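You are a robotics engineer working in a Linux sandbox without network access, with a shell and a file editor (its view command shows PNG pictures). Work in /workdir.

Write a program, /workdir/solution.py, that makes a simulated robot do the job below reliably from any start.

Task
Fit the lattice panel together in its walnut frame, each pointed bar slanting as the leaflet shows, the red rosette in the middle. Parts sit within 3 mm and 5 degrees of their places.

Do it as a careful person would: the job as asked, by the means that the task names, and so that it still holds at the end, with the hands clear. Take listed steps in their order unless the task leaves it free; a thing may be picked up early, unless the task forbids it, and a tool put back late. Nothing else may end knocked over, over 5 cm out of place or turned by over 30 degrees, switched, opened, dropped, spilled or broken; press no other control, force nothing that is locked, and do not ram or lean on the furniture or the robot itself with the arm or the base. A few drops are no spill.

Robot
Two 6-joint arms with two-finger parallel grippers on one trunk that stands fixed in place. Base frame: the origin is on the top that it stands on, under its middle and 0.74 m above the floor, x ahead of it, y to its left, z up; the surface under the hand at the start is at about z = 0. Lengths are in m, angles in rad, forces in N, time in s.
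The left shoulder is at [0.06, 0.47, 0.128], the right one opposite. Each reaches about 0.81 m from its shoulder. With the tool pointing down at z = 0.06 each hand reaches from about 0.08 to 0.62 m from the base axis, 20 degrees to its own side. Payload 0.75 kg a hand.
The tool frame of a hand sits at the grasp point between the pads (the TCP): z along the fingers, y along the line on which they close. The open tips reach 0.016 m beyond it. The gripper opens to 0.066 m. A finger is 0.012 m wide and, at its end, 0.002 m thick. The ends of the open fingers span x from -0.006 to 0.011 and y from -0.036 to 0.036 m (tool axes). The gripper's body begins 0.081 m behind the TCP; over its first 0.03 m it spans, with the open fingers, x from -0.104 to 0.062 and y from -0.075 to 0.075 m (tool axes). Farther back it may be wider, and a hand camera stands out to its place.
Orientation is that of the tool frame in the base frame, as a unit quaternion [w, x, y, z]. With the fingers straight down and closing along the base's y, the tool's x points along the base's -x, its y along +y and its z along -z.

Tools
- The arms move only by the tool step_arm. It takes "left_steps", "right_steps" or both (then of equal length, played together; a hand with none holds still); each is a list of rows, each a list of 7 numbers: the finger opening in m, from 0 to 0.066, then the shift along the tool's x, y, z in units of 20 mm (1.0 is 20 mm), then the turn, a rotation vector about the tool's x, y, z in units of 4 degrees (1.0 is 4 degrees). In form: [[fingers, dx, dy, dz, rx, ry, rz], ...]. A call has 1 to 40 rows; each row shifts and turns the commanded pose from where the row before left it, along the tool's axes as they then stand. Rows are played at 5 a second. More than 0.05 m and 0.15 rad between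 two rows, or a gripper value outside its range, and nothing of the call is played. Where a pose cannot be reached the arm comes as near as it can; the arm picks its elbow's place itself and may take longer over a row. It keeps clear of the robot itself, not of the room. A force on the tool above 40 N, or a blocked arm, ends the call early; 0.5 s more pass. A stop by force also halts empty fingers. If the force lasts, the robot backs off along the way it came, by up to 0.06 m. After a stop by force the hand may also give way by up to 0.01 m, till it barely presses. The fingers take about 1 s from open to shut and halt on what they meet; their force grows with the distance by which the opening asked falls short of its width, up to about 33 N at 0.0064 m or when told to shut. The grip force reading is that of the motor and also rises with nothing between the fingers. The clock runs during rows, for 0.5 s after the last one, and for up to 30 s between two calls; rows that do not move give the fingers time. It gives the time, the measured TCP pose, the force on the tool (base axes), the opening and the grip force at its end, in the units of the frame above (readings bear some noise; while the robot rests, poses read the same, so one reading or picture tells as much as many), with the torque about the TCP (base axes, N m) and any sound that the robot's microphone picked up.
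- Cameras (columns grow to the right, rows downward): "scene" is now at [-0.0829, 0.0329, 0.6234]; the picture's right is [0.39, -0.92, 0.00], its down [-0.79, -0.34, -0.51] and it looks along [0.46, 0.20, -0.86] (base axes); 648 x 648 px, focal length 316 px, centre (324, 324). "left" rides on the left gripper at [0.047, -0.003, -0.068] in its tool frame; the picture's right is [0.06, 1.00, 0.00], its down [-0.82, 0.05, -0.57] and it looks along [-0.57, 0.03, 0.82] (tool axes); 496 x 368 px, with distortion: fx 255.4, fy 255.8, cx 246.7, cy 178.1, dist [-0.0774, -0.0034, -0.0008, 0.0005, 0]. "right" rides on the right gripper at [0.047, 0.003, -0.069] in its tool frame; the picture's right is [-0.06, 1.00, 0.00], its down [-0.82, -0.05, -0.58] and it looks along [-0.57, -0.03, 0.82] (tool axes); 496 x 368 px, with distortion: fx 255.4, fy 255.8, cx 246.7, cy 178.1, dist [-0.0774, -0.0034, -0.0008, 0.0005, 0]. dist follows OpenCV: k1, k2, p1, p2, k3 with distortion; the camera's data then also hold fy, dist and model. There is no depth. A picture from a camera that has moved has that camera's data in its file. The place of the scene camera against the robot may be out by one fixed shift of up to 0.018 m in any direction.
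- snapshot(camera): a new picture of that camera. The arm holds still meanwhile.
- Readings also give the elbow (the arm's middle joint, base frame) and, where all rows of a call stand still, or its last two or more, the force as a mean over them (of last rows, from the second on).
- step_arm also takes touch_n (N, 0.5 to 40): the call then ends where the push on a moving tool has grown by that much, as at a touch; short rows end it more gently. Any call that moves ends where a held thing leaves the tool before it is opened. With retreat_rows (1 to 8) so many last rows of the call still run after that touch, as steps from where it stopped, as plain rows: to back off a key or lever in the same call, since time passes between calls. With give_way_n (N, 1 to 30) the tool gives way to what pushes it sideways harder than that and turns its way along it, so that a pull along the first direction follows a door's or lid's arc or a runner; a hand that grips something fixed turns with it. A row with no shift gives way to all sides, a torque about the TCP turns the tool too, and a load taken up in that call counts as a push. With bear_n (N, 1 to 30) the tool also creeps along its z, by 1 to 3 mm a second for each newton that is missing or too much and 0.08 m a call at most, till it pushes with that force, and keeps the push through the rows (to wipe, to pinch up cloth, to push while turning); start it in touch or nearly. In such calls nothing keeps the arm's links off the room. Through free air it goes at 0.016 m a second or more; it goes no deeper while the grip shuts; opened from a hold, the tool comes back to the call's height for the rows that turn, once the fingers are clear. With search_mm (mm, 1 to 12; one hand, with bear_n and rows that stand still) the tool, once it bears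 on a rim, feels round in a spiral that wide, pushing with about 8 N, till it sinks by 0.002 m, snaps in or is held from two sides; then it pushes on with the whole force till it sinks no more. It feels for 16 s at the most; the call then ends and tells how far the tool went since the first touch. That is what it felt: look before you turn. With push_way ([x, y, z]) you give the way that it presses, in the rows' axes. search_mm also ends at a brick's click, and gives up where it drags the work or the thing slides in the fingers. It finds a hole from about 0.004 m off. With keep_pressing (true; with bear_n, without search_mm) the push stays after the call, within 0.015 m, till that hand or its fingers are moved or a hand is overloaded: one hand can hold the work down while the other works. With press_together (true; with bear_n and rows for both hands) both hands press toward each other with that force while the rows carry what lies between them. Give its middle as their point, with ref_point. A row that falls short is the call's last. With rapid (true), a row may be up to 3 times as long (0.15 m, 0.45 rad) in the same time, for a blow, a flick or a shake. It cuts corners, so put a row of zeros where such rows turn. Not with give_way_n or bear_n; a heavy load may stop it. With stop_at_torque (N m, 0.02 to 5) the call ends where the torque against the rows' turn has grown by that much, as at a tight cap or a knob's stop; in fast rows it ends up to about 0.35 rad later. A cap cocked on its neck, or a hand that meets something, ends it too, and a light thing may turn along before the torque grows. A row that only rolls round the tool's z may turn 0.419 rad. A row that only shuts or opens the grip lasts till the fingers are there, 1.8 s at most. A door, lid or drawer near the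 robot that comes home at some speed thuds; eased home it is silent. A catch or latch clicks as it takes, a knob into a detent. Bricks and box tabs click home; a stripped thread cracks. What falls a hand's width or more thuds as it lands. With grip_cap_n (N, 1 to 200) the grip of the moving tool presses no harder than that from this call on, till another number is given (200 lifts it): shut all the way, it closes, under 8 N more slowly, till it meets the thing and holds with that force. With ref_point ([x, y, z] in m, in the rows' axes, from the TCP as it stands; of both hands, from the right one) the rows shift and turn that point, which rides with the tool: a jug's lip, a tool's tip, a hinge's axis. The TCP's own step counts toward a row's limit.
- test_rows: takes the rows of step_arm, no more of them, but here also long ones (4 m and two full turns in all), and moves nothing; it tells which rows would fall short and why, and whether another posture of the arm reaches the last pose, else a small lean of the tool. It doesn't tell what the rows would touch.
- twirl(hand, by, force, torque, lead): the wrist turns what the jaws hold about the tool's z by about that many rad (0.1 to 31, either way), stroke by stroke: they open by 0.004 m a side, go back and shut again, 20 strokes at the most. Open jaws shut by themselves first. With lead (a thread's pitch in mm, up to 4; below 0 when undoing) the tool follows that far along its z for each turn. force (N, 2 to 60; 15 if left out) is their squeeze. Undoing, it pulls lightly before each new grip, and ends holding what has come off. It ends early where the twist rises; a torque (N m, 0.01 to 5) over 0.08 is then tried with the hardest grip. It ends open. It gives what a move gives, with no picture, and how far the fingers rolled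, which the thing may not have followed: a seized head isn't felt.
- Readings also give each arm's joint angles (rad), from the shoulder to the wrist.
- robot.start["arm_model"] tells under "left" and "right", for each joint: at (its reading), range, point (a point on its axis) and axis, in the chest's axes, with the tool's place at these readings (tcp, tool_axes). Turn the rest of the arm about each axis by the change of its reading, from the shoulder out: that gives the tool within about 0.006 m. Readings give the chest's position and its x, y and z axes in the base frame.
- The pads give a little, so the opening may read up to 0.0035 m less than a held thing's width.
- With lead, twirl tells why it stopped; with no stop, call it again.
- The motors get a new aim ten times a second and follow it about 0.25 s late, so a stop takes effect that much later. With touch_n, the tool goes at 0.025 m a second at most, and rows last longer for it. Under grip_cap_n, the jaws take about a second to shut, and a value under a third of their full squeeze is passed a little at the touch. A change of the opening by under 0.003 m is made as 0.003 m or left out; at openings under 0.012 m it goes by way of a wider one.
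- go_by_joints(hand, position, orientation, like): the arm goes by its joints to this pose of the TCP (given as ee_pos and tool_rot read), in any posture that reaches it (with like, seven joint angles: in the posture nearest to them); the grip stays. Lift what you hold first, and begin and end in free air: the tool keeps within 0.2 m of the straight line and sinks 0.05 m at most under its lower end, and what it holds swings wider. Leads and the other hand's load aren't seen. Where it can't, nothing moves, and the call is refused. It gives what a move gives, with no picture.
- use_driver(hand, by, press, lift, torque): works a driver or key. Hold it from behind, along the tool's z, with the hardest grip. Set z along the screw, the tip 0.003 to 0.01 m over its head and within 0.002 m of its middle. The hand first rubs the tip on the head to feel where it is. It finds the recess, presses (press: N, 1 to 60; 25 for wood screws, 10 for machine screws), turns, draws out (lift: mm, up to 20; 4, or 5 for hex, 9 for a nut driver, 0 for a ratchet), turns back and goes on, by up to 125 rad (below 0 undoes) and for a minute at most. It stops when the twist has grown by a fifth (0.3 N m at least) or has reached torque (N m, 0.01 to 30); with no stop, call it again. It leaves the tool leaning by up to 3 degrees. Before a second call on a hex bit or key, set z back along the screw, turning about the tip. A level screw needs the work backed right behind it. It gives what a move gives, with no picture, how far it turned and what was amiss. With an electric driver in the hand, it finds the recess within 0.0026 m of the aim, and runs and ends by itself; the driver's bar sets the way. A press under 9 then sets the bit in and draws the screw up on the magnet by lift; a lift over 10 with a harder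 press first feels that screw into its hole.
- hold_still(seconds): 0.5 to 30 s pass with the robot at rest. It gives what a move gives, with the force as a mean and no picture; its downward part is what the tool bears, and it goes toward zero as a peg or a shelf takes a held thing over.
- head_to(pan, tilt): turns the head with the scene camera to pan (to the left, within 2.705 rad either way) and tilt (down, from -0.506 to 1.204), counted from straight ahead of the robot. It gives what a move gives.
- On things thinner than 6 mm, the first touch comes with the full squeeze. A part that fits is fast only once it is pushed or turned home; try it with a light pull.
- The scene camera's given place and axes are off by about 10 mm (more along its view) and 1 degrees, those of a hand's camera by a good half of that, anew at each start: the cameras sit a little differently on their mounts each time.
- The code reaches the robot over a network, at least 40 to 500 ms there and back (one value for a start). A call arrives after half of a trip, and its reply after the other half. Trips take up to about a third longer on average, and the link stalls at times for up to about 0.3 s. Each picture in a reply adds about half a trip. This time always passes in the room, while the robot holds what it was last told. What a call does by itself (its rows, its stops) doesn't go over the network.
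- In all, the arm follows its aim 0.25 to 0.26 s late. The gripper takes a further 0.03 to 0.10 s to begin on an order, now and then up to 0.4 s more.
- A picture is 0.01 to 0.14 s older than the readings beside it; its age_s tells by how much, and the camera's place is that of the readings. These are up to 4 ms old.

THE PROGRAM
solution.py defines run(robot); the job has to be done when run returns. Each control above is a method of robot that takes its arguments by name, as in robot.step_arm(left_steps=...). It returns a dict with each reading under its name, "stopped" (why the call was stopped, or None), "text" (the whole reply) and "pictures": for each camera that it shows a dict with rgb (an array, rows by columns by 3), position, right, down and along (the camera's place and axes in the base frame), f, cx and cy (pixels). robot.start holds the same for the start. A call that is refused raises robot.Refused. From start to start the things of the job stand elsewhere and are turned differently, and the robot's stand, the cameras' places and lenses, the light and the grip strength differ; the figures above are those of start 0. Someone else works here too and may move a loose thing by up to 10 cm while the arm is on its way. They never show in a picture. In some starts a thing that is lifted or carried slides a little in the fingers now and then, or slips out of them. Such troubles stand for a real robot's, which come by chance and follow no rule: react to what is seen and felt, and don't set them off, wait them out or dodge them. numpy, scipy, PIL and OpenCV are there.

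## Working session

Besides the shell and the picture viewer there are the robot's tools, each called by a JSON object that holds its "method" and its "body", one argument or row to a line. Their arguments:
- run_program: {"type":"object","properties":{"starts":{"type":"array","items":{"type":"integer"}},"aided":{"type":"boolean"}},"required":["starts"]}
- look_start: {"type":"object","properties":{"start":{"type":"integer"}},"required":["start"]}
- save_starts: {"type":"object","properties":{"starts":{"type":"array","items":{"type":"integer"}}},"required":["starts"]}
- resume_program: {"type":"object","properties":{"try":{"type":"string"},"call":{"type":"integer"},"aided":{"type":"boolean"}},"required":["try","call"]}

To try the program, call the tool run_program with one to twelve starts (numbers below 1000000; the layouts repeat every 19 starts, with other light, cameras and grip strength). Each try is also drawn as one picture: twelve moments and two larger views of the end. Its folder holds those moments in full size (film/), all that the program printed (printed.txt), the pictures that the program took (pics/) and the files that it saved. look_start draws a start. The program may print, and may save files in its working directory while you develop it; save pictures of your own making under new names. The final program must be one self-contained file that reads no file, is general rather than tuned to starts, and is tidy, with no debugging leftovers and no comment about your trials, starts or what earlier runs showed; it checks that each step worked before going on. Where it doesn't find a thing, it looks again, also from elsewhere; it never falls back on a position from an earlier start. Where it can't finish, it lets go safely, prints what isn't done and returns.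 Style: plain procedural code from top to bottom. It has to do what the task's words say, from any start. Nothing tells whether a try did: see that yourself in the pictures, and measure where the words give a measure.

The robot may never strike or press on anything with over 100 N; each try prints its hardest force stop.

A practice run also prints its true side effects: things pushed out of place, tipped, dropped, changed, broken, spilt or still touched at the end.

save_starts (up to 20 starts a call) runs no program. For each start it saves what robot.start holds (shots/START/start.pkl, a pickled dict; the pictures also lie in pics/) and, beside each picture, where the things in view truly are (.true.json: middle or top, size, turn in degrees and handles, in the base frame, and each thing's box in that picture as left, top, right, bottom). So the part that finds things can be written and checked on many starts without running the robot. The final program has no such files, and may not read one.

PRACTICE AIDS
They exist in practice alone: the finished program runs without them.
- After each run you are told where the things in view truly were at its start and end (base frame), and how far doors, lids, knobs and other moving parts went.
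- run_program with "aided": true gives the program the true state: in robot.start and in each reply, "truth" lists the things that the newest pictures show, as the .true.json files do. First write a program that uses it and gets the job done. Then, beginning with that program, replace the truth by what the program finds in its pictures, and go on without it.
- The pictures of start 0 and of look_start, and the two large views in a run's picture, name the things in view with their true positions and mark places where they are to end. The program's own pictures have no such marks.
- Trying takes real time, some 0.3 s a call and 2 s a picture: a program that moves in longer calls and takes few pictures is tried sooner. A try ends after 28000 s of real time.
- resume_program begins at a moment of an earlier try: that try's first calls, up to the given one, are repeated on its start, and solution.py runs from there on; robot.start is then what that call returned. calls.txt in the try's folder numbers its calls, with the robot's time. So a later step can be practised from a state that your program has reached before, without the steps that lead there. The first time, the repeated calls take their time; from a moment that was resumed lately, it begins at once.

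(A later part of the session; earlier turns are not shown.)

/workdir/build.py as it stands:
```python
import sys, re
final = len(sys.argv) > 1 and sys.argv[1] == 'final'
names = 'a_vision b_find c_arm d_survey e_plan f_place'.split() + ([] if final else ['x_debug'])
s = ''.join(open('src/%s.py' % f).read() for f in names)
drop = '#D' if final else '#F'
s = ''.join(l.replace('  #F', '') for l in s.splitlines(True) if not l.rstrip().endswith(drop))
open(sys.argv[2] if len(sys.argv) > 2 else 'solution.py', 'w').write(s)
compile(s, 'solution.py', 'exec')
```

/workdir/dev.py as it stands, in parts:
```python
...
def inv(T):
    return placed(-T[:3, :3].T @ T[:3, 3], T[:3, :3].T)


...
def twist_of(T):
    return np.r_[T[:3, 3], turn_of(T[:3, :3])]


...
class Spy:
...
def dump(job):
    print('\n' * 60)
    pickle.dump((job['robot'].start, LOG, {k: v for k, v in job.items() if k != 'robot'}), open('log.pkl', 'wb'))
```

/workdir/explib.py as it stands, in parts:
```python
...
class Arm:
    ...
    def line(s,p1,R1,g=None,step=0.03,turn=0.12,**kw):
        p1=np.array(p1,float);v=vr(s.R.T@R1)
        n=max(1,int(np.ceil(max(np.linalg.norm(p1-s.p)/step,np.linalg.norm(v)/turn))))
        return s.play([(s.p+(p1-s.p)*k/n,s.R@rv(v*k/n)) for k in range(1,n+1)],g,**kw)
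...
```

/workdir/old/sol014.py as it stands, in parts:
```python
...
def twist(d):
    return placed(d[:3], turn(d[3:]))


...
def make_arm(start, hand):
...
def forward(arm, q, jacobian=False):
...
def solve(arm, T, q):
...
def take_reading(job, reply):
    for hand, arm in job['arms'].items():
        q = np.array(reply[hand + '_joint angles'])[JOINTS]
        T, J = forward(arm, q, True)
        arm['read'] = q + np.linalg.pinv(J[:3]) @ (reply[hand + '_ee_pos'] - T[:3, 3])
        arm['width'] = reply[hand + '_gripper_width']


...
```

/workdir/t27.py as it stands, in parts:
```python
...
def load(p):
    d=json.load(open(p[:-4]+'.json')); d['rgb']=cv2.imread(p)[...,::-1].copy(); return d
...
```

View /workdir/runs/014_start111/film.png

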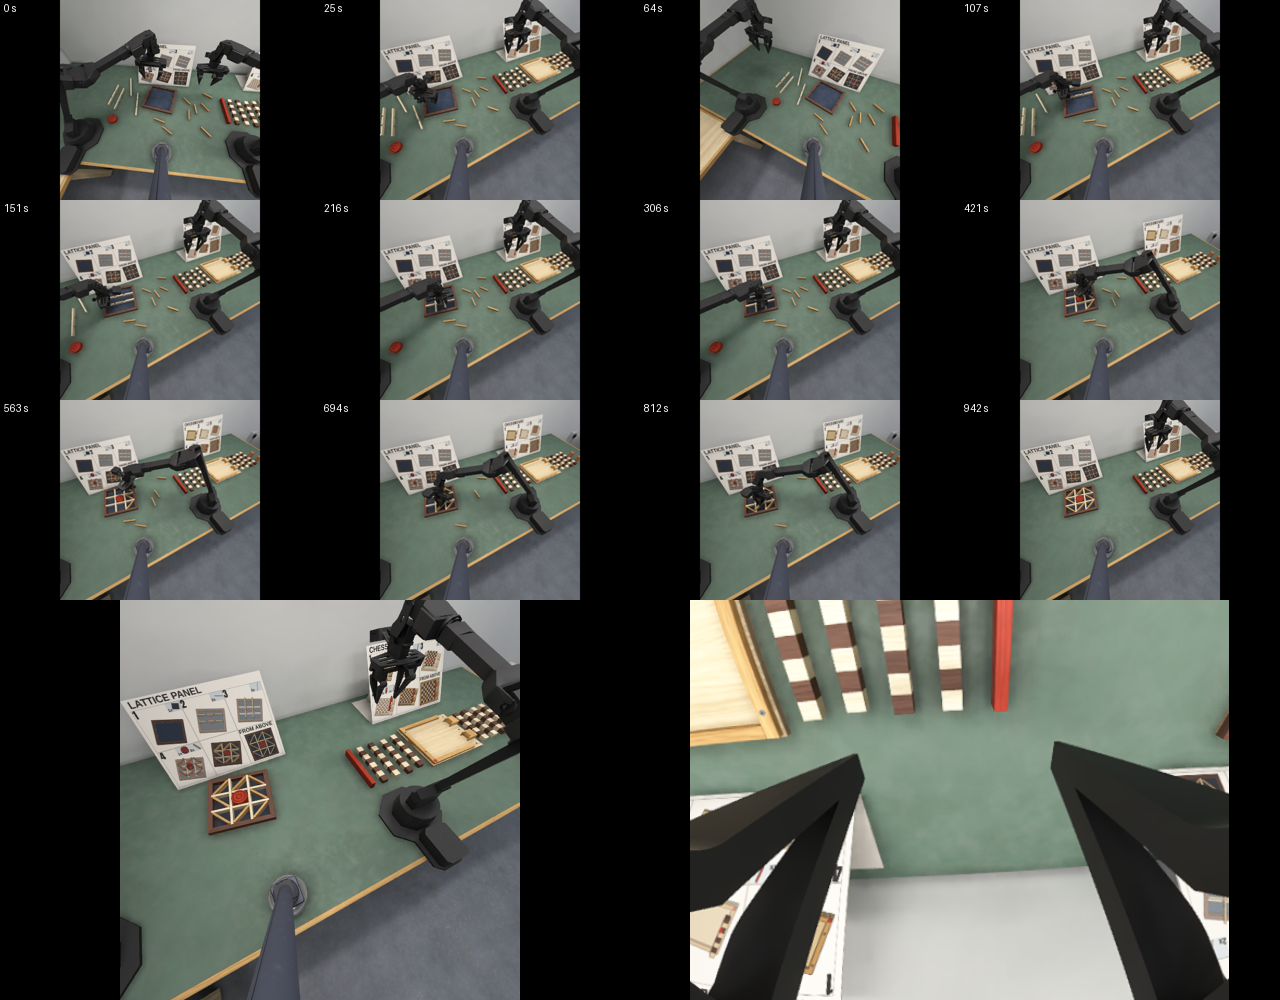

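```bash
cd /workdir; cat > rpj.py <<'EOF'
"""Replays a logged run and stores each follow call."""
import sys, pickle, copy, os, io, contextlib
run_dir, code = sys.argv[1], sys.argv[2]
G = {}
exec(open(code).read(), G)
np = G['np']
start, LOG, _ = pickle.load(open(run_dir + '/log.pkl', 'rb'))
class Fake:
    Refused = Exception
    def __init__(s): s.start = start; s.k = 0
    def __getattr__(s, name):
        def call(**kw):
            n, k, r = LOG[s.k]; s.k += 1
            assert n == name, (n, name, s.k)
            s.last = r
            return r
        return call
fake = Fake()
out = []
G['save'] = lambda *a, **k: None
G['dump'] = lambda job: None
f0 = G['follow']
def follow(job, arm, path, opening=None, touching=False):
    before = dict(read=arm['read'].copy(), way=arm['way'].copy(), play=arm['play'].copy(), aim=arm['aim'].copy(), errors=arm['errors'].copy())
    k0 = fake.k
    r = f0(job, arm, path, opening, touching)
    names = [sys._getframe(i).f_code.co_name for i in (1, 2, 3)]
    out.append(dict(hand=arm['hand'], before=before, path=np.array(path) - arm['errors'][:6], read=arm['read'].copy(), way=arm['way'].copy(), asked=G['solve'](arm, arm['aim'], arm['read']), touching=touching,
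        time=G['DBG']['time'], callers=names, calls=(k0, fake.k), force=fake.last.get(arm['hand'] + '_wrist_force'), J=G['forward'](arm, arm['read'], True)[1]))
    return r
G['follow'] = follow
with contextlib.redirect_stdout(io.StringIO()):
    try: G['run'](fake)
    except Exception as e: sys.stderr.write('stopped %r\n' % e)
print(len(out), fake.k, len(LOG))
pickle.dump(out, open('data/follow_%s.pkl' % os.path.basename(run_dir), 'wb'))
EOF
ps aux | grep replay | head -5; cat rp1.out rp2.out; ls -la data; python3 - <<'EOF'
import pickle
start, LOG, _ = pickle.load(open('/workdir/runs/014_start111/log.pkl','rb'))
for n,k,r in LOG[:400]:
    if n=='step_arm':
        print(r.keys(), r.get('pictures',{}).keys()); print(r['text'][:1500]); break
EOF
```

```text
agent     4254  0.0  0.0   4320  2636 ?        S    15:13   0:00 grep replay
61 188 188
101 268 268
stopped AssertionError(('snapshot', 'step_arm', 247))
96 247 687
stopped AssertionError(('snapshot', 'step_arm', 224))
83 224 529
203 527 527
169 440 440
stopped AssertionError(('snapshot', 'step_arm', 211))
75 211 475
stopped AssertionError(('snapshot', 'step_arm', 283))
103 283 463
total 747008
drwxr-xr-x  2 agent agent      4096 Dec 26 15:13 .
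drwxr-xr-x 10 agent agent      4096 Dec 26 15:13 ..
-rw-r--r--  1 agent agent 182674365 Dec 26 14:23 013_start0.pkl
-rw-r--r--  1 agent agent  87054790 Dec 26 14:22 013_start5.pkl
-rw-r--r--  1 agent agent  93868678 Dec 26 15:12 014_start100.pkl
-rw-r--r--  1 agent agent  46084820 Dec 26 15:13 014_start101.pkl
-rw-r--r--  1 agent agent  33848435 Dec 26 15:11 014_start102.pkl
-rw-r--r--  1 agent agent  56089008 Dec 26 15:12 014_start103.pkl
-rw-r--r--  1 agent agent 112746832 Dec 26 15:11 014_start104.pkl
-rw-r--r--  1 agent agent  41622069 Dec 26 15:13 014_start108.pkl
-rw-r--r--  1 agent agent  57198799 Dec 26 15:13 014_start109.pkl
-rw-r--r--  1 agent agent  53292384 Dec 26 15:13 014_start111.pkl
-rw-r--r--  1 agent agent    285036 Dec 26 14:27 moves_013_start0.pkl
-rw-r--r--  1 agent agent    138776 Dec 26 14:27 moves_013_start5.pkl
dict_keys(['stopped', 'text', 'time', 'left_ee_pos', 'left_tool_rot', 'left_wrist_force', 'left_ft_torque', 'left_gripper_width', 'left_grasp_force', 'left_joint angles', 'left_elbow', 'right_ee_pos', 'right_tool_rot', 'right_wrist_force', 'right_ft_torque', 'right_gripper_width', 'right_grasp_force', 'right_joint angles', 'right_elbow', "left joints allow a turn about the tool's z of", 'chest position', 'chest axes', 'head pan, tilt', 'truth', 'pictures']) dict_keys([])
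time: 3.4
left_ee_pos: [0.3281, 0.4715, 0.2684]
left_tool_rot: [0.001, -0.002, 1.0, -0.008]
left_wrist_force: [6.0, -0.7, 3.3]
left_ft_torque: [0.01, 0.06, 0.12]
left_gripper_width: 0.066
left_grasp_force: 0.0
left_joint angles: [-0.017, -0.293, 0.0, 1.745, 0.017, 1.689, -0.014]
left_elbow: [0.03, 0.4688, 0.4321]
right_ee_pos: [0.3559, -0.2178, 0.2119]
right_tool_rot: [-0.009, -0.003, 1.0, -0.008]
right_wrist_force: [0.5, -0.6, 0.4]
right_ft_torque: [-0.03, 0.08, 0.02]
right_gripper_width: 0.066
right_grasp_force: 0.1
right_joint angles: [0.707, 0.115, 0.0, 1.482, 0.0, 1.569, 0.7]
right_elbow: [0.131, -0.409, 0.4191]
left joints allow a turn about the tool's z of: [2.967, -2.967]
chest position: [0.0003, 0.0001, 0.1279]
chest axes: [[1.0, 0.0, 0.0], [0.0, 1.0, 0.0], [0.0, 0.0, 1.0]]
head pan, tilt: [0.101, 0.941]
```

```bash
cd /workdir; cat > rows.py <<'EOF'
"""Rebuilds commanded joints per row from a log."""
import sys, pickle
G = {}
exec(open('old/sol014.py').read(), G)
globals().update({k: v for k, v in G.items() if not k.startswith('__')})
def moves(run_dir):
    start, LOG, job = pickle.load(open(run_dir + '/log.pkl', 'rb'))
    arms = {h: make_arm(start, h) for h in ('left', 'right')}
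    J = dict(arms=arms)
    qs = {h: arms[h]['read'].copy() for h in arms}
    out = []
    for i, (n, kw, r) in enumerate(LOG):
        if n != 'step_arm': continue
        h = [k for k in kw if k.endswith('_steps')][0][:-6]
        arm = arms[h]
        path = []
        before = arm['read'].copy(); q0 = qs[h].copy()
        for row in kw[h + '_steps']:
            arm['aim'] = arm['aim'] @ twist(np.r_[np.array(row[1:4]) * 0.02, np.array(row[4:]) * np.radians(4)])
            q = solve(arm, arm['aim'], qs[h])
            qs[h] = q if q is not None else qs[h]
            path.append(qs[h].copy())
        take_reading(J, r)
        if r['stopped']:
            arm['aim'] = forward(arm, arm['read']); qs[h] = arm['read'].copy()
        out.append(dict(i=i, hand=h, time=r['time'], q0=q0, path=np.array(path), before=before, read=arm['read'].copy(), force=np.array(r[h + '_wrist_force']), torque=np.array(r[h + '_ft_torque']),
                        opening=kw[h + '_steps'][-1][0], J=forward(arm, arm['read'], True)[1], T=forward(arm, arm['read'])))
    return out
if __name__ == '__main__':
    for d in sys.argv[1:]:
        m = moves(d)
        pickle.dump(m, open('data/rows_%s.pkl' % d.rstrip('/').split('/')[-1], 'wb'))
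EOF
time python3 rows.py runs/014_start1*; python3 - <<'EOF'
import pickle, numpy as np
np.set_printoptions(precision=1, suppress=True, linewidth=220)
m = pickle.load(open('/workdir/data/rows_014_start111.pkl','rb'))
for x in m:
    if 395 < x['time'] < 470:
        print('%4.0f n%2d'%(x['time'], len(x['path'])), 'dcmd', (x['path'][-1]-x['q0'])*1e3, 'dread', (x['read']-x['before'])*1e3, 'lag', (x['read']-x['path'][-1])*1e3, 'F', x['force'])
EOF
```

```text
 396 n 2 dcmd [ -0.  -29.2 -68.3  -0.1 106.5   0.2] dread [  0.5 -36.9 -53.5   0.2  96.7  -4. ] lag [  4.4  23.6   5.9 -11.    6.4   3.8] F [-0.9  0.3 -2.9]
 400 n14 dcmd [-471.1 -609.8  927.    -6.9 -329.2 1094.7] dread [-473.1 -623.3  913.3    2.1 -339.1 1079. ] lag [  2.4  10.   -7.8  -2.   -3.5 -11.8] F [ 4.4  3.4 -0.4]
 401 n 2 dcmd [ 11.3  87.4  51.2  -4.6 -91.3  37.8] dread [ -0.4  69.8  41.3   1.3 -77.6  35. ] lag [ -9.4  -7.5 -17.7   3.9  10.1 -14.6] F [2.2 0.4 3.2]
 403 n 5 dcmd [   5.1   60.7   44.    -3.7 -111.6    1.5] dread [  13.4   63.1   48.    -8.4 -115.7   16. ] lag [ -1.1  -5.1 -13.7  -0.7   6.   -0.1] F [1.7 0.2 2.8]
 404 n 1 dcmd [-12.4 -22.7  -0.1   6.   -0.6 -19.1] dread [ -0.6  -7.1   2.2   2.7  -0.8 -13. ] lag [ 10.7  10.5 -11.4  -4.    5.7   6.1] F [ 4.   4.3 -2.5]
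 405 n 1 dcmd [ -4.6  21.1 -18.7  -0.3  -0.1  -0.4] dread [-6.1  5.5 -1.2  0.4 -0.9 -3. ] lag [ 9.2 -5.2  6.2 -3.3  4.9  3.4] F [-5.4 -3.3  1.4]
 406 n 1 dcmd [0. 0. 0. 0. 0. 0.] dread [-2.1  2.4 -3.   4.  -4.7 -0. ] lag [ 7.1 -2.8  3.1  0.7  0.2  3.4] F [-2.8 -1.4  1.2]
 407 n 4 dcmd [ 11.7 -83.  -37.4  -3.8 108.9  -1.1] dread [ -1.3 -70.7 -27.4   0.4 100.9  -5. ] lag [-5.9  9.5 13.1  4.9 -7.8 -0.5] F [-0.9 -0.7 -3.9]
 409 n 2 dcmd [  0.9 -56.5 -49.1   2.  106.8   1.4] dread [  0.6 -57.1 -54.1   0.3 113.5  -7. ] lag [-6.2  8.9  8.1  3.2 -1.1 -8.9] F [-0.6 -0.4 -5. ]
 411 n 9 dcmd [ 356.2  647.4 -904.4  -37.6  175.   376.3] dread [ 363.3  637.3 -907.3  -49.   185.2  387. ] lag [ 0.9 -1.1  5.1 -8.2  9.1  1.7] F [-4.7 -9.3 -1.3]
 413 n 2 dcmd [-20.6  14.1   5.9  18.2 -37.6 -20.6] dread [-12.2  16.6  -0.   13.9 -34.9 -12. ] lag [  9.3   1.5  -0.8 -12.4  11.8  10.3] F [-4.2 -6.  -0.1]
 414 n 1 dcmd [ 12.5   4.7 -27.9   3.1  15.1  -3.9] dread [  1.    3.5 -26.2   6.7  14.5  -7. ] lag [-2.3  0.3  0.9 -8.8 11.1  7.2] F [-5.8 -9.3 -0.8]
 415 n 2 dcmd [  2.1 -18.1  25.8  -7.7  -8.9   9.6] dread [  1.1   1.    7.9  -2.6 -13.4   3. ] lag [ -3.2  19.5 -17.   -3.7   6.6   0.6] F [5.7 7.5 1. ]
 416 n 1 dcmd [ 0.6 -0.8  6.9 -2.4  5.2 -7.6] dread [ 0.5 -0.6  2.6 -7.2  5.8  0. ] lag [ -3.4  19.6 -21.2  -8.5   7.2   8.2] F [ 3.9  5.4 -0.4]
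 419 n 9 dcmd [ -0.3  30.8  25.8   7.  -35.5  -0.5] dread [  0.9   8.7  35.9  10.3 -38.8  -3. ] lag [ -2.2  -2.4 -11.1  -5.2   3.9   5.7] F [2.  1.6 3.8]
 421 n 4 dcmd [-14.7  14.6 -46.2  11.1  44.5  -7.9] dread [ -4.5  17.3 -31.4   7.2  40.8  -7. ] lag [ 7.9  0.3  3.7 -9.2  0.3  6.6] F [-5.5 -9.2 -0.3]
 427 n25 dcmd [ -20.8  134.5 -222.8   52.9  224.5  -31.3] dread [ -21.9  119.7 -227.1   57.7  228.2  -30. ] lag [  6.8 -14.5  -0.6  -4.5   4.    7.9] F [ -8.8 -11.3   5.8]
 429 n 5 dcmd [ -2.2 -44.5 -60.3   7.   65.9  11.6] dread [ -2.7   2.9 -69.5   3.7  75.   -1. ] lag [ 6.3 32.9 -9.8 -7.7 13.2 -4.7] F [-0.6 -1.7 -4.1]
 431 n 2 dcmd [  25.1  -78.1  202.3  -44.  -189.6    9.2] dread [  12.4  -84.2  200.7  -35.2 -197.4    5. ] lag [ -6.4  26.8 -11.5   1.1   5.5  -9. ] F [ 7.9 11.  -1.1]
 432 n 1 dcmd [  4.1  -2.9 -22.8  -8.   10.7  10.5] dread [  7.8  -4.9   0.1 -12.7   5.   15. ] lag [-2.7 24.8 11.4 -3.6 -0.2 -4.4] F [ 0.7 -1.4 -3.6]
 434 n 6 dcmd [-13.5  32.4  33.2   7.3 -33.8 -10.6] dread [ -3.5  13.2   2.4   4.2 -19.3  -3. ] lag [  7.3   5.6 -19.4  -6.7  14.3   3.2] F [-0.5 -0.3  1.7]
 439 n19 dcmd [ 17.7 -42.6  60.6 -21.6 -85.7  18.2] dread [   6.6  -45.5   90.7  -21.1 -102.6   14. ] lag [-3.8  2.7 10.7 -6.3 -2.5 -1. ] F [ 0.6  1.5 -0.5]
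 441 n 5 dcmd [  4.  -30.2  35.9  -3.6   2.6   5.6] dread [ 1.9 -7.7 11.7 -2.  12.6  3. ] lag [ -5.9  25.3 -13.6  -4.7   7.4  -3.6] F [ 4.3  5.8 -1.7]
 447 n25 dcmd [ -31.4  132.8 -204.1   53.   193.5  -38.7] dread [ -19.3  105.3 -189.    52.9  193.4  -27. ] lag [ 6.2 -2.3  1.4 -4.8  7.4  8. ] F [ -7.8 -10.8  -0.1]
 449 n 5 dcmd [ -1.6 -42.2 -62.9   2.4  76.1  15.8] dread [ -0.9 -10.8 -67.4  -0.3  81.    6. ] lag [ 7.  29.1 -3.  -7.5 12.3 -1.7] F [ 0.2 -1.7 -4.4]
 450 n 3 dcmd [  27.7  -84.9  213.4  -47.1 -218.7   13.3] dread [  16.8  -90.4  203.7  -45.4 -220.5   13. ] lag [ -3.9  23.6 -12.7  -5.8  10.5  -2.1] F [ 7.9  9.4 -0.8]
 453 n 8 dcmd [  1.6  34.2  22.6  -1.  -37.4   0.8] dread [  1.5  -0.6  38.2   0.6 -49.8   3. ] lag [ -4.1 -11.1   2.9  -4.2  -1.9   0.1] F [1.3 1.9 2.9]
 458 n17 dcmd [  3.9 -20.9  20.2 -12.8 -48.6  10.4] dread [  6.1 -12.5  35.3 -16.4 -50.2  12. ] lag [-2.  -2.7 18.  -7.8 -3.4  1.7] F [-4.8 -8.1 -1.2]
 460 n 4 dcmd [  3.3 -27.6  29.4   6.2  12.6  -6.1] dread [ 0.5 -7.9 12.8  5.5 13.1  0. ] lag [-4.7 17.   1.4 -8.5 -2.9  7.8] F [ 5.1  4.9 -3.5]
 465 n24 dcmd [ -31.5  130.1 -197.8   52.   194.8  -29.5] dread [ -22.4  101.2 -176.5   56.2  189.7  -29. ] lag [  4.4 -12.   22.7  -4.3  -8.    8.3] F [-6.3 -9.9 -0.3]
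 469 n12 dcmd [  27.5 -126.4  189.2  -45.8 -184.    33.5] dread [  19.2  -94.7  160.7  -48.3 -170.1   26. ] lag [-3.9 19.7 -5.8 -6.7  5.8  0.8] F [ 6.8  9.4 -1.4]
real	0m11.837s
user	0m10.987s
sys	0m0.698s
```

```bash
cd /workdir; cat > t30.py <<'EOF'
import pickle, numpy as np, glob
import matplotlib
EOF
python3 t30.py 2>&1 | tail -1; cat > t30.py <<'EOF'
import pickle, numpy as np, glob, cv2
np.set_printoptions(precision=1, suppress=True, linewidth=220)
def plot(im, x0, y0, w, h, xs, ys, cols, xr, yr, title):
    cv2.rectangle(im, (x0, y0), (x0 + w, y0 + h), (0, 0, 0), 1)
    for v in range(int(yr[0]), int(yr[1]) + 1, 10):
        y = int(y0 + h - (v - yr[0]) / (yr[1] - yr[0]) * h); cv2.line(im, (x0, y), (x0 + w, y), (120,)*3 if v == 0 else (220,)*3, 1)
    for x, y, c in zip(xs, ys, cols):
        cv2.circle(im, (int(x0 + (x - xr[0]) / (xr[1] - xr[0]) * w), int(y0 + h - (np.clip(y, *yr) - yr[0]) / (yr[1] - yr[0]) * h)), 2, c, -1)
    cv2.putText(im, title, (x0 + 3, y0 + 12), 0, 0.4, (0, 0, 0))
files = [f for f in sorted(glob.glob('data/rows_014*.pkl'))]
files = [f for f in files if any(s in f for s in ('111', '101', '100', '104', '109'))]
im = np.full((len(files) * 2 * 130 + 5, 6 * 250, 3), 255, np.uint8)
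for i, f in enumerate(files):
    m = pickle.load(open(f, 'rb'))
    for a, hand in enumerate(('left', 'right')):
        for j in range(6):
            xs, ys, cs = [], [], []
            for x in m:
                if x['hand'] != hand: continue
                p = np.vstack([x['q0'], x['path']])[:, j]
                d = np.diff(p); dr = x['read'][j] - x['before'][j]
                if abs(dr) < 0.004 or (d * np.sign(dr) < -0.001).any(): continue
                if x['T'][2, 3] < 0.035 and x['opening'] == 0 and (x['J'] @ (x['read'] - x['before']))[2] < 0: continue
                xs.append(np.hypot(*x['J'][:2, 0])); ys.append((x['read'][j] - p[-1]) * 1e3)
                fast = abs(d[-1]) > 0.03
                cs.append(((255, 150, 150) if fast else (255, 0, 0)) if dr > 0 else ((150, 150, 255) if fast else (0, 0, 255)))
            plot(im, j * 250 + 3, (2 * i + a) * 130 + 3, 244, 124, xs, ys, cs, (0.1, 0.65), (-30, 40), '%s %s j%d' % (f[-7:-4], hand, j))
cv2.imwrite('v/lags.png', im)
EOF
python3 t30.py
```

```text
ModuleNotFoundError: No module named 'matplotlib'
```

View /workdir/v/lags.png

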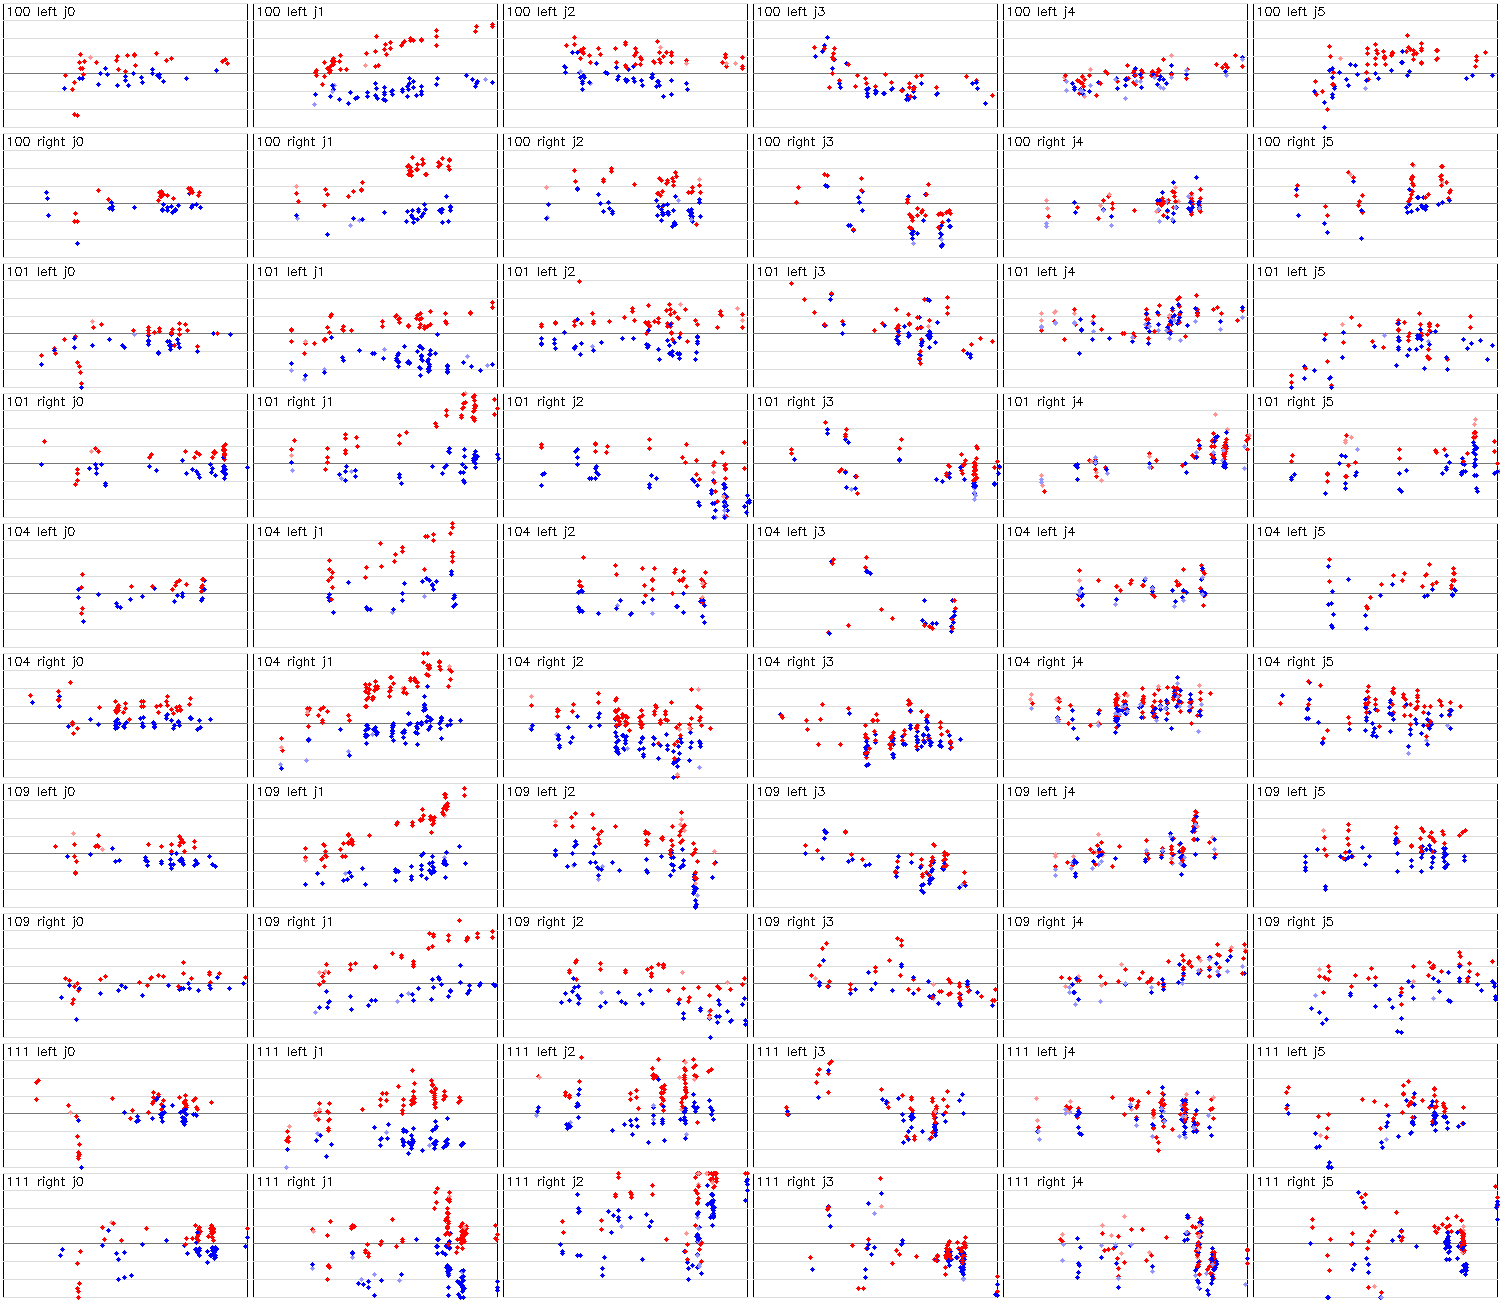

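```bash
cd /workdir; python3 - <<'EOF'
import pickle, numpy as np
np.set_printoptions(precision=1, suppress=True, linewidth=220)
m = pickle.load(open('/workdir/data/rows_014_start111.pkl','rb'))
for x in m:
    if x['hand']=='right' and 535 < x['time'] < 720:
        lag = x['read']-x['path'][-1]
        print('%4.0f n%2d'%(x['time'], len(x['path'])), 'r %.2f'%np.hypot(*x['J'][:2,0]), 'q', x['read'].round(2)*10, 'dread', ((x['read']-x['before'])*1e3).round(), 'lag', (lag*1e3).round(), 'cart', x['J']@lag*1e3, 'F', x['force'])
EOF
grep -n "note\|STOP" runs/014_start111/printed.txt | head
```

```text
 536 n 3 r 0.54 q [10.   7.5 10.8 -0.3 12.9  3.9] dread [ -0.   7.   3.   2. -11.  -4.] lag [  7. -16.  12.  -6.  -5.  11.] cart [ -2.7   1.2   5.6   5.9 -10.3  -2.1] F [0.  1.9 3.3]
 538 n 2 r 0.54 q [10.   7.6 10.8 -0.3 13.   3.9] dread [-1.  7. -7.  2.  4. -2.] lag [  6. -18.  33.   2.  -9.   9.] cart [-6.1 -2.8 -0.  -4.4  5.  -3.6] F [ -7.8 -10.3   0.7]
 539 n 2 r 0.54 q [10.   7.6 10.8 -0.4 12.9  3.9] dread [-0.  1. -1. -5. -9.  0.] lag [  6. -17.  32.  -3. -17.   9.] cart [-4.1 -1.7 -0.   0.8 -4.  -2.1] F [-5.1 -6.8  1.2]
 540 n 4 r 0.54 q [ 9.9  7.4 10.7 -0.4 13.1  3.9] dread [ -3. -25.  -6.  -2.  23.  -1.] lag [  5.   5.  45.  -4. -25.   5.] cart [ -6.   -5.1 -16.2 -23.   11.2   2.3] F [-0.7 -0.4 -4.2]
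 541 n 2 r 0.54 q [ 9.9  7.  10.2 -0.4 13.9  3.9] dread [ -7. -43. -44.   0.  81.   0.] lag [  2.  -0.  53.  -2. -25.   5.] cart [ -4.9  -6.2 -15.6 -23.7  14.1  -2.2] F [-1.  -0.2 -3.9]
 544 n 6 r 0.42 q [ 8.5  1.7 18.7 -0.8  8.8  1.3] dread [-137. -525.  842.  -37. -516. -257.] lag [ 9. -1. 16. -4. -9. 18.] cart [-4.7 -0.5 -4.1 -3.   3.9 -6. ] F [ 4.1  5.7 -0.2]
 545 n 2 r 0.43 q [ 8.5  2.5 18.8 -0.9  8.   1.7] dread [ -2.  80.   9. -15. -74.  37.] lag [  8. -21.  10.  -6.  -5.   4.] cart [ -2.3   1.    6.2   9.  -13.7   7.4] F [0.7 1.9 2.2]
 547 n 5 r 0.43 q [ 8.4  3.2 18.9 -0.9  7.2  1.8] dread [ -4.  70.  13.  -2. -82.  10.] lag [  6. -17.  13.  -7.  -6.   8.] cart [ -2.4   0.1   4.2   6.2 -10.1   3.2] F [-0.8 -1.4  1.5]
 548 n 1 r 0.43 q [ 8.4  3.2 18.9 -0.8  7.2  1.6] dread [  0.  -2.   0.  13.  -1. -12.] lag [-2.  5. 13. -0. -7.  7.] cart [-1.9 -3.6 -5.6 -6.8  8.  -8.4] F [ 3.2  3.  -2.1]
 549 n 1 r 0.44 q [ 8.4  3.2 18.9 -0.8  7.2  1.6] dread [-1. -3.  0.  3. -2. -5.] lag [ -3.   3.  13.   2. -10.   2.] cart [-1.6 -3.  -4.4 -2.6  6.1 -5.7] F [ 4.3  4.3 -1. ]
 550 n 4 r 0.44 q [ 8.4  2.6 18.4 -0.7  8.2  1.6] dread [  1. -54. -44.   5.  97.  -2.] lag [ -2.   3.  28.   0. -13.   1.] cart [ -4.4  -6.   -8.9 -12.4  12.5  -2.5] F [-1.1 -0.7 -4.8]
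 552 n 2 r 0.44 q [ 8.4  2.2 18.1 -0.7  8.9  1.5] dread [  0. -39. -38.   6.  77.  -5.] lag [ -3.   1.  33.   2. -16.   4.] cart [ -4.5  -6.5 -10.3 -12.1  14.4  -6.4] F [-0.4 -0.6 -3.8]
 553 n 5 r 0.56 q [ 9.3  5.8 13.  -1.6  9.5  3.6] dread [  81.  355. -504.  -91.   62.  206.] lag [-11. -21.  34.   1. -13.  -8.] cart [ 0.8 -8.2  0.8 -1.6 -0.5 -1.1] F [-3.7 -4.6 -0.1]
 555 n 2 r 0.57 q [ 9.4  6.  13.  -1.7  9.   3.9] dread [ 13.  21.  -0. -16. -49.  31.] lag [ -7. -15.  17.  -5.  -9.   1.] cart [ 2.2 -4.3  3.4  3.8 -7.5 -4.5] F [2.1 0.9 2.8]
 556 n 1 r 0.57 q [ 9.4  6.  13.1 -1.8  9.   3.9] dread [ 0. -1. 12. -3. -7.  4.] lag [ 4. 11. 15. -9. -9. 11.] cart [ -2.6  -2.  -10.4 -15.    5.5  -1.9] F [ 6.4  8.9 -1.1]
 557 n 1 r 0.57 q [ 9.4  5.9 13.2 -1.8  9.   3.9] dread [ 0. -7.  1.  0.  1.  0.] lag [  5.  10.  13. -11.  -8.  16.] cart [ -2.7  -1.1  -9.  -12.4   3.   -4.7] F [ 6.4  9.6 -1.8]
 558 n 1 r 0.57 q [ 9.4  5.9 13.2 -1.8  9.   3.9] dread [-0. -1.  3. -0.  0. -2.] lag [  6.   9.  13. -12.  -7.  17.] cart [ -3.1  -1.1  -8.7 -13.2   2.9  -4.6] F [ 6.1  9.6 -0.8]
 561 n 8 r 0.57 q [ 9.4  6.  13.4 -1.8  8.6  3.9] dread [ -2.  12.  25.  -2. -39.  -0.] lag [  4. -22.  20.  -3. -13.  -2.] cart [ -2.8  -0.1   6.    9.4 -10.    9. ] F [0.6 1.6 3.2]
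 563 n 3 r 0.56 q [ 9.4  5.9 13.6 -1.8  8.5  4. ] dread [  4. -15.  22.  -7.  -7.  12.] lag [ -5.   3.  22.  -8. -15.   6.] cart [  0.6  -5.7  -8.1 -10.4   2.4  -5.8] F [ 6.9  7.8 -1.4]
 569 n25 r 0.56 q [ 9.3  6.6 12.3 -1.2 10.2  3.4] dread [ -16.   75. -137.   66.  167.  -59.] lag [  4. -29.  50.  -7. -29.  12.] cart [-4.9 -4.   0.9  5.1 -7.  -2.3] F [-6.5 -8.2  0.3]
 570 n 4 r 0.56 q [ 9.3  6.7 12.2 -1.2 10.2  3.5] dread [ 2.  8. -5. -5.  4.  7.] lag [ -7. -29.  46.  -3. -18.  -1.] cart [-1.1 -8.2  2.2 -0.3 -2.3 -2.7] F [-4.3 -7.8  0.6]
 572 n 5 r 0.56 q [ 9.3  6.8 12.2 -1.3 10.1  3.6] dread [ 2. 10. -2. -7. -8.  7.] lag [ -6. -27.  45.  -7. -14.   3.] cart [-1.2 -9.   1.  -6.6 -2.  -4.8] F [ -6.5 -10.4   1.1]
 574 n 2 r 0.57 q [ 9.3  6.9 12.1 -1.3 10.1  3.6] dread [ 0.  4. -9.  4. -2. -0.] lag [ -6. -23.  36.  -3. -16.   3.] cart [-0.3 -6.4  1.6  1.4 -3.1 -5.7] F [-2.6 -2.4  1.8]
 575 n 4 r 0.56 q [ 9.3  6.5 12.3 -1.3 10.3  3.6] dread [  4. -40.  20.   0.  18.   2.] lag [ -4.  -2.  33.  -5. -26.   5.] cart [-0.1 -5.1 -8.7 -5.3  0.7 -4.1] F [ 7.6  9.6 -2.5]
 577 n 2 r 0.56 q [ 9.4  6.  11.9 -1.2 11.3  3.5] dread [  4. -48. -46.   7.  94.  -7.] lag [ -3.  -5.  50.  -8. -17.  16.] cart [ -3.4  -9.2 -13.5 -24.1  13.2 -14. ] F [ 0.1  0.8 -4.1]
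 581 n16 r 0.27 q [-0.2 -3.  17.3 -0.2 16.9 -0.4] dread [-960. -895.  543.  101.  565. -390.] lag [-34. -13.  18.  21. -11. -31.] cart [-2.7 -5.  -1.9 20.2 -5.8  0.3] F [6.3 0.2 2.6]
 625 n27 r 0.37 q [  8.7   3.4  17.    2.2  13.9 -23.7] dread [  897.   638.   -39.   240.  -303. -2328.] lag [ -5. -29.  20.  -2. -11.   7.] cart [  0.1  -3.4   5.9  10.8 -15.4 -12.5] F [1.7 0.7 2.9]
 626 n 2 r 0.37 q [  8.5   3.5  17.8   2.6  12.9 -23.8] dread [ -22.   10.   81.   44. -101.  -11.] lag [  2. -21.  10.  -6.  -5.   5.] cart [ -0.1  -1.    5.2   7.1 -15.6  -0.8] F [0.6 0.9 3.5]
 628 n 5 r 0.36 q [  8.7   3.7  18.5   2.9  11.8 -23.9] dread [  18.   25.   72.   26. -106.  -14.] lag [ -9. -21.  13.  -1. -14.   1.] cart [  3.   -1.9   4.2  14.  -16.  -12.5] F [1.5 1.3 2.5]
 629 n 1 r 0.36 q [  8.7   3.7  18.5   2.8  12.  -23.9] dread [  5.   0.   1. -10.  14.   5.] lag [ -6.   2.  14.  -2. -11.  -8.] cart [ 0.1 -4.  -4.1 -3.5  0.6  1. ] F [ 3.3  2.4 -3.1]
 630 n 1 r 0.36 q [  8.7   3.7  18.5   2.9  11.9 -24. ] dread [ 0. -5.  0.  7. -6. -7.] lag [ 3. -0. 14. -2. -8. -3.] cart [-2.8 -2.6 -3.2 -5.7  1.3  5.2] F [ 4.1  6.5 -2.8]
 631 n 1 r 0.36 q [  8.7   3.6  18.6   2.9  11.8 -24. ] dread [ -0.  -7.   5.  -0. -10.  -0.] lag [  3.  -7.  19.  -3. -19.  -3.] cart [-2.  -2.1 -2.3  2.  -7.6  2.8] F [4.8 4.5 0.1]
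 633 n 4 r 0.36 q [  8.7   3.   18.2   2.8  12.6 -23.7] dread [  1. -55. -34.  -7.  80.  23.] lag [  3.  -6.  40.   2. -24. -16.] cart [-6.6 -6.2 -7.7 -4.2  6.3 11. ] F [-1.7 -0.8 -3.3]
 634 n 2 r 0.36 q [  8.7   2.6  17.9   2.7  13.3 -23.4] dread [ -1. -49. -30.  -9.  66.  30.] lag [ -2.  -7.  37.  -5. -20. -12.] cart [-3.8 -7.3 -6.9 -8.7  1.9  6.8] F [ 0.  -0.6 -4. ]
 637 n 9 r 0.57 q [  9.9   7.   11.3   4.8  11.7 -13.7] dread [ 121.  442. -656.  210. -160.  975.] lag [ -7. -31.  38.  -5. -17. -11.] cart [  2.1  -6.3   4.9   5.2 -14.3  -2.7] F [0.4 0.9 4.1]
 638 n 2 r 0.57 q [  9.9   7.3  11.3   5.   11.3 -13.8] dread [  0.  33.   0.  15. -32. -10.] lag [  4. -22.  32.  -9.  -8.  -2.] cart [-3.4 -4.5  1.4 -7.5 -7.3  4.5] F [-3.1 -3.4  0.4]
 639 n 1 r 0.57 q [  9.9   7.3  11.3   5.   11.2 -13.8] dread [  0.  -0.  -0.   3. -10.  -0.] lag [  6.   5.  28.  -9. -12.   1.] cart [ -4.5  -4.3 -12.1 -24.4   3.6   2. ] F [ 3.1  5.7 -2.8]
 640 n 1 r 0.57 q [  9.9   7.3  11.4   5.   11.3 -13.8] dread [-1. -3.  1. -0.  8. -0.] lag [  7.   8.  25. -10. -13.   4.] cart [ -4.3  -3.7 -13.4 -25.7   4.   -0.4] F [ 3.3  7.1 -4. ]
 642 n 1 r 0.57 q [  9.9   7.2  11.4   5.   11.3 -13.8] dread [-1. -3.  0.  4. -0. -5.] lag [ 6.  8. 25. -7. -5.  2.] cart [ -5.7  -4.4 -13.  -28.    9.7   4.6] F [ 2.9  5.4 -3.4]
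 644 n 7 r 0.58 q [  9.9   7.3  11.6   5.1  10.9 -14. ] dread [ -1.   9.  20.   7. -37. -19.] lag [  6. -25.  24.  -9. -11.   2.] cart [ -2.9  -1.6   5.7   2.5 -12.9   1.4] F [0.3 2.4 2.7]
 649 n18 r 0.58 q [  9.8   7.3  11.7   5.5  10.9 -14.4] dread [-12.   0.  10.  42.  -7. -34.] lag [ 3.  7. 18. -6. -7. -0.] cart [ -3.2  -3.4 -10.  -19.4   5.    2.3] F [ 6.7 10.7 -1.9]
 651 n 5 r 0.57 q [  9.8   7.3  11.5   5.1  11.1 -14.1] dread [  4.  -7. -15. -42.  18.  30.] lag [ -6.   2.  42.  -0. -13. -15.] cart [ -1.2  -9.3 -14.9 -25.1  10.9   1.1] F [ 0.  -1.7 -3.9]
 653 n 5 r 0.58 q [  9.9   7.   11.1   4.9  11.5 -13.7] dread [  4. -31. -40. -20.  44.  35.] lag [ -4.   2.  44.  -7. -14. -14.] cart [ -1.1  -8.7 -15.7 -28.6   4.9   3.8] F [-0.5 -0.6 -4.7]
 655 n 3 r 0.58 q [  9.9   7.2  11.3   5.   11.2 -13.9] dread [  2.  22.  23.  11. -26. -18.] lag [ -6. -25.  20.  -9. -10.  -4.] cart [  3.5  -3.7   7.2   7.3 -17.5  -4.4] F [0.9 2.5 3. ]
 656 n 1 r 0.57 q [  9.9   7.3  11.3   5.   11.4 -13.9] dread [ 0. 11.  1.  2. 15. -0.] lag [  5. -16.  19.  -8.  -3.  -7.] cart [-3.2 -2.5  2.5 -3.  -9.4 12.2] F [-5.1 -6.8  0.6]
 657 n 1 r 0.58 q [  9.9   7.2  11.3   5.   11.2 -13.8] dread [  0.  -8.   0.   1. -16.   6.] lag [  6.   7.  15. -11.  -8.  -1.] cart [ -2.9  -2.3  -9.7 -18.7  -2.3   5.9] F [ 7.4 10.4 -1.8]
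 658 n 1 r 0.57 q [  9.9   7.2  11.4   5.1  11.3 -13.9] dread [-2. -2.  4.  6.  4. -4.] lag [  4. -23.  19.  -5.  -9.  -5.] cart [ -1.8  -1.    6.7   8.1 -13.6   5. ] F [-0.4  2.1  2.2]
 661 n 9 r 0.57 q [  9.9   7.4  11.6   5.1  11.  -14. ] dread [ -0.  16.  23.   1. -30. -17.] lag [  2. -25.  27.  -6. -11.  -8.] cart [ -1.3  -3.1   5.1   4.2 -13.5   5.4] F [1.  1.2 2.8]
 663 n 3 r 0.57 q [  9.8   7.2  11.8   5.2  10.9 -14.2] dread [ -5. -10.  17.  14.  -7. -14.] lag [  6.   1.  28. -10. -14.  -3.] cart [ -4.1  -4.2 -10.  -19.2  -1.7   5.1] F [ 7.1 10.1 -0.8]
 669 n25 r 0.58 q [ 10.3   7.5  10.9   3.7  11.4 -12.8] dread [  45.   27.  -94. -158.   49.  139.] lag [ -8. -32.  40.   1. -15. -11.] cart [ 2.1 -6.3  5.7  7.1 -7.5 -3.1] F [ -5.6 -11.2   2.6]
 671 n 5 r 0.58 q [ 10.3   7.3  10.4   3.5  11.9 -12.4] dread [  6. -20. -48. -13.  51.  35.] lag [ -3.  10.  35.  -7. -11. -11.] cart [ -0.5  -7.6 -17.4 -31.4   6.7   5. ] F [ 0.2 -1.1 -4.4]
 673 n 3 r 0.57 q [ 10.    7.2  11.3   4.8  11.3 -13.6] dread [ -37.   -9.   91.  126.  -58. -117.] lag [  7.   6.  15. -20.  -6.  10.] cart [ -2.6  -3.3  -9.6 -26.1  -4.6   0.7] F [ 7.  11.2 -0.9]
 674 n 1 r 0.57 q [  9.9   7.2  11.4   5.1  11.3 -13.9] dread [-10.   0.   9.  30.  -4. -31.] lag [  2. -23.  16.  -9.  -7.  -3.] cart [ -0.4  -1.6   6.9   6.  -16.3   4.4] F [0.  3.5 3. ]
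 677 n 8 r 0.57 q [  9.9   7.4  11.5   5.2  11.  -14.1] dread [ -1.  20.  18.   8. -27. -17.] lag [ -0. -18.  16.  -9.  -7.  -5.] cart [  0.7  -2.3   4.6   3.1 -14.5   3.1] F [-0.8 -2.8  3.2]
 678 n 3 r 0.57 q [  9.8   7.3  11.7   5.4  10.9 -14.3] dread [ -6. -10.  19.  21.  -9. -21.] lag [  7.   8.  16. -15. -10.   3.] cart [ -3.1  -2.9 -10.6 -22.1  -3.6   3.9] F [ 7.4 11.2 -0.8]
 680 n 2 r 0.57 q [  9.8   7.3  11.6   5.4  11.  -14.3] dread [  0.  -1. -13.  -3.   9.   3.] lag [  3.   7.  32.  -5.  -6. -15.] cart [ -5.5  -6.5 -14.3 -26.5   8.   15.1] F [ 2.5  3.1 -3.5]
 686 n26 r 0.58 q [ 10.3   7.6  10.7   3.7  11.5 -12.9] dread [  48.   27.  -88. -167.   48.  141.] lag [ -8. -31.  36.  -1. -12. -13.] cart [ 2.4 -5.8  6.7  7.7 -9.6  0.3] F [-4.8 -9.9  5.3]
 688 n 5 r 0.58 q [ 10.3   7.4  10.3   3.6  12.  -12.6] dread [  3. -21. -44.  -7.  53.  28.] lag [ -7.   9.  37.  -5. -10. -15.] cart [  0.7  -8.8 -17.2 -30.9   9.    4.6] F [ 0.2 -0.6 -4. ]
 690 n 3 r 0.57 q [  9.9   7.2  11.4   5.   11.2 -13.9] dread [ -40.  -16.  116.  140.  -77. -134.] lag [  4.   5.  23. -13. -12.  -5.] cart [ -2.2  -4.3 -11.3 -21.2  -4.3   6.4] F [ 6.8 11.1 -1. ]
 692 n 7 r 0.57 q [  9.9   7.4  11.6   5.1  11.  -14. ] dread [ -1.  15.  11.   8. -22.  -5.] lag [  2. -26.  25. -15. -12.   2.] cart [  0.1  -3.2   5.9   0.7 -19.   -0.6] F [1.7 2.4 3.1]
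 694 n 3 r 0.57 q [  9.9   7.4  11.6   5.2  11.1 -14. ] dread [-2. -1.  6.  7.  6. -7.] lag [  9.   8.  22. -16. -10.   7.] cart [ -5.1  -3.6 -12.3 -27.8  -0.1   3.4] F [ 3.5  7.8 -2.6]
 695 n 4 r 0.57 q [  9.9   7.3  11.6   5.2  11.1 -14.1] dread [-1. -5. -0.  0.  1. -2.] lag [  8.   4.  21. -14.  -9.   3.] cart [ -4.6  -3.6 -10.4 -24.1  -0.9   5.3] F [ 2.7  5.9 -1.9]
 701 n25 r 0.58 q [ 10.3   7.6  10.8   3.9  11.4 -12.9] dread [  41.   26.  -78. -132.   30.  115.] lag [ -6. -28.  36.   4. -17. -12.] cart [ 1.4 -4.5  5.  10.1 -6.3 -2.9] F [-2.4 -8.1  4.3]
 703 n 5 r 0.58 q [ 10.4   7.3  10.4   3.7  12.  -12.5] dread [  8. -25. -47. -14.  59.  40.] lag [ -2.   6.  40.  -8. -11. -13.] cart [ -1.3  -8.4 -16.8 -32.7   6.    7.4] F [-0.3 -0.7 -3.7]
 705 n 3 r 0.57 q [ 10.    7.3  11.2   4.8  11.4 -13.5] dread [ -32.   -6.   86.  103.  -60. -104.] lag [  8.   4.  21. -15. -12.   5.] cart [ -3.8  -2.8 -10.1 -21.9  -3.9   3. ] F [ 5.5 10.5 -1.2]
 706 n 1 r 0.58 q [ 10.    7.3  11.2   4.8  11.4 -13.6] dread [-1.  1. -4.  3.  0. -7.] lag [  9. -24.  42. -14. -16.   0.] cart [ -6.   -4.6  -1.1 -11.9 -10.6   5.7] F [-6.1 -9.  -0.9]
 708 n 1 r 0.57 q [ 10.    7.3  11.2   4.8  11.5 -13.7] dread [-5.  4.  2.  5.  6. -6.] lag [  7. -21.  21. -11. -14.  -4.] cart [ -2.2  -0.9   4.7   4.9 -19.    6.7] F [1.2 1.3 2.7]
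 709 n 1 r 0.57 q [  9.9   7.3  11.1   4.8  11.5 -13.6] dread [-2.  1. -7. -8.  4.  9.] lag [  4.   7.  39. -12. -11. -12.] cart [ -5.   -7.7 -17.4 -34.4   4.7  13.5] F [-1.6 -1.2 -4.3]
 711 n 7 r 0.57 q [  9.9   7.5  11.3   4.8  11.2 -13.7] dread [ -1.  17.  17.  10. -27. -10.] lag [  1. -18.  17. -13.  -7.   5.] cart [  0.6  -2.8   4.   -2.8 -13.2  -3.3] F [ 0.  -0.2  1.1]
 713 n 3 r 0.57 q [  9.8   7.4  11.5   5.1  11.1 -14. ] dread [-10.  -7.  17.  28.  -8. -33.] lag [  6.  12.  10. -16.  -5.   5.] cart [ -2.6  -2.9 -11.1 -25.1  -1.9   4.8] F [ 6.4 10.7 -1.5]
 719 n25 r 0.58 q [ 10.4   7.7  10.6   3.5  11.6 -12.6] dread [  52.   22.  -89. -167.   49.  144.] lag [ -7. -34.  41.  -2. -21. -10.] cart [  2.3  -5.2   6.9  11.3 -12.8  -3.7] F [-5.1 -9.7  3.8]
```

```bash
cd /workdir; cat > e8_tail.py <<'EOF'


def run(robot):
    robot = Spy(robot)
    job = dict(robot=robot, arms={hand: make_arm(robot.start, hand) for hand in ('left', 'right')})
    arm = job['arms']['right']
    out = []
    def send(qs, tag):
        rows = []
        for q in qs:
            aim = forward(arm, q)
            step = twist_of(inv(arm['aim']) @ aim)
            rows.append([float(v) for v in (0.066, *step[:3] / 0.02, *step[3:] / np.radians(4))])
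            arm['aim'] = aim
        r = robot.step_arm(right_steps=rows)
        take_reading(job, r)
        out.append((tag, r['time'], qs[-1].copy(), arm['read'].copy(), r['right_wrist_force']))
    def hold(q, tag, s=0.5):
        r = robot.hold_still(seconds=s)
        take_reading(job, r)
        out.append((tag, r['time'], q.copy(), arm['read'].copy(), r['right_wrist_force']))
    q = arm['at'].copy()
    for q1 in (np.array([0.0, 0.45, 1.1, 0, 1.55, 0]), np.array([0.0, -0.05, 1.85, 0, 1.3, 0])):
        send([q + (q1 - q) * k / 30 for k in range(1, 31)], 'go')
        q = q1.copy()
        for _ in range(4): hold(q, 'hold')
        hold(q, 'hold', 5)
        d = np.array([1, 1, -1, 1, 1, 1.0])
        for s, n in ((1, 10), (-1, 20), (1, 16), (-1, 3), (1, 3)):
            for _ in range(n):
                q = q + d * s * 0.005
                send([q], 'slow')
        for speed, n in ((0.004, 20), (0.01, 8), (0.04, 2)):
            for s in (-1, 1):
                send([q + d * s * speed * k for k in range(1, n + 1)], 'ramp%.3f' % speed)
                q = q + d * s * speed * n
                hold(q, 'hold'); hold(q, 'hold', 2)
    pickle.dump(out, open('exp.pkl', 'wb'))
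EOF
python3 build.py dbg dev.py; cat dev.py e8_tail.py > solution.py
```

```text
(no output)
```

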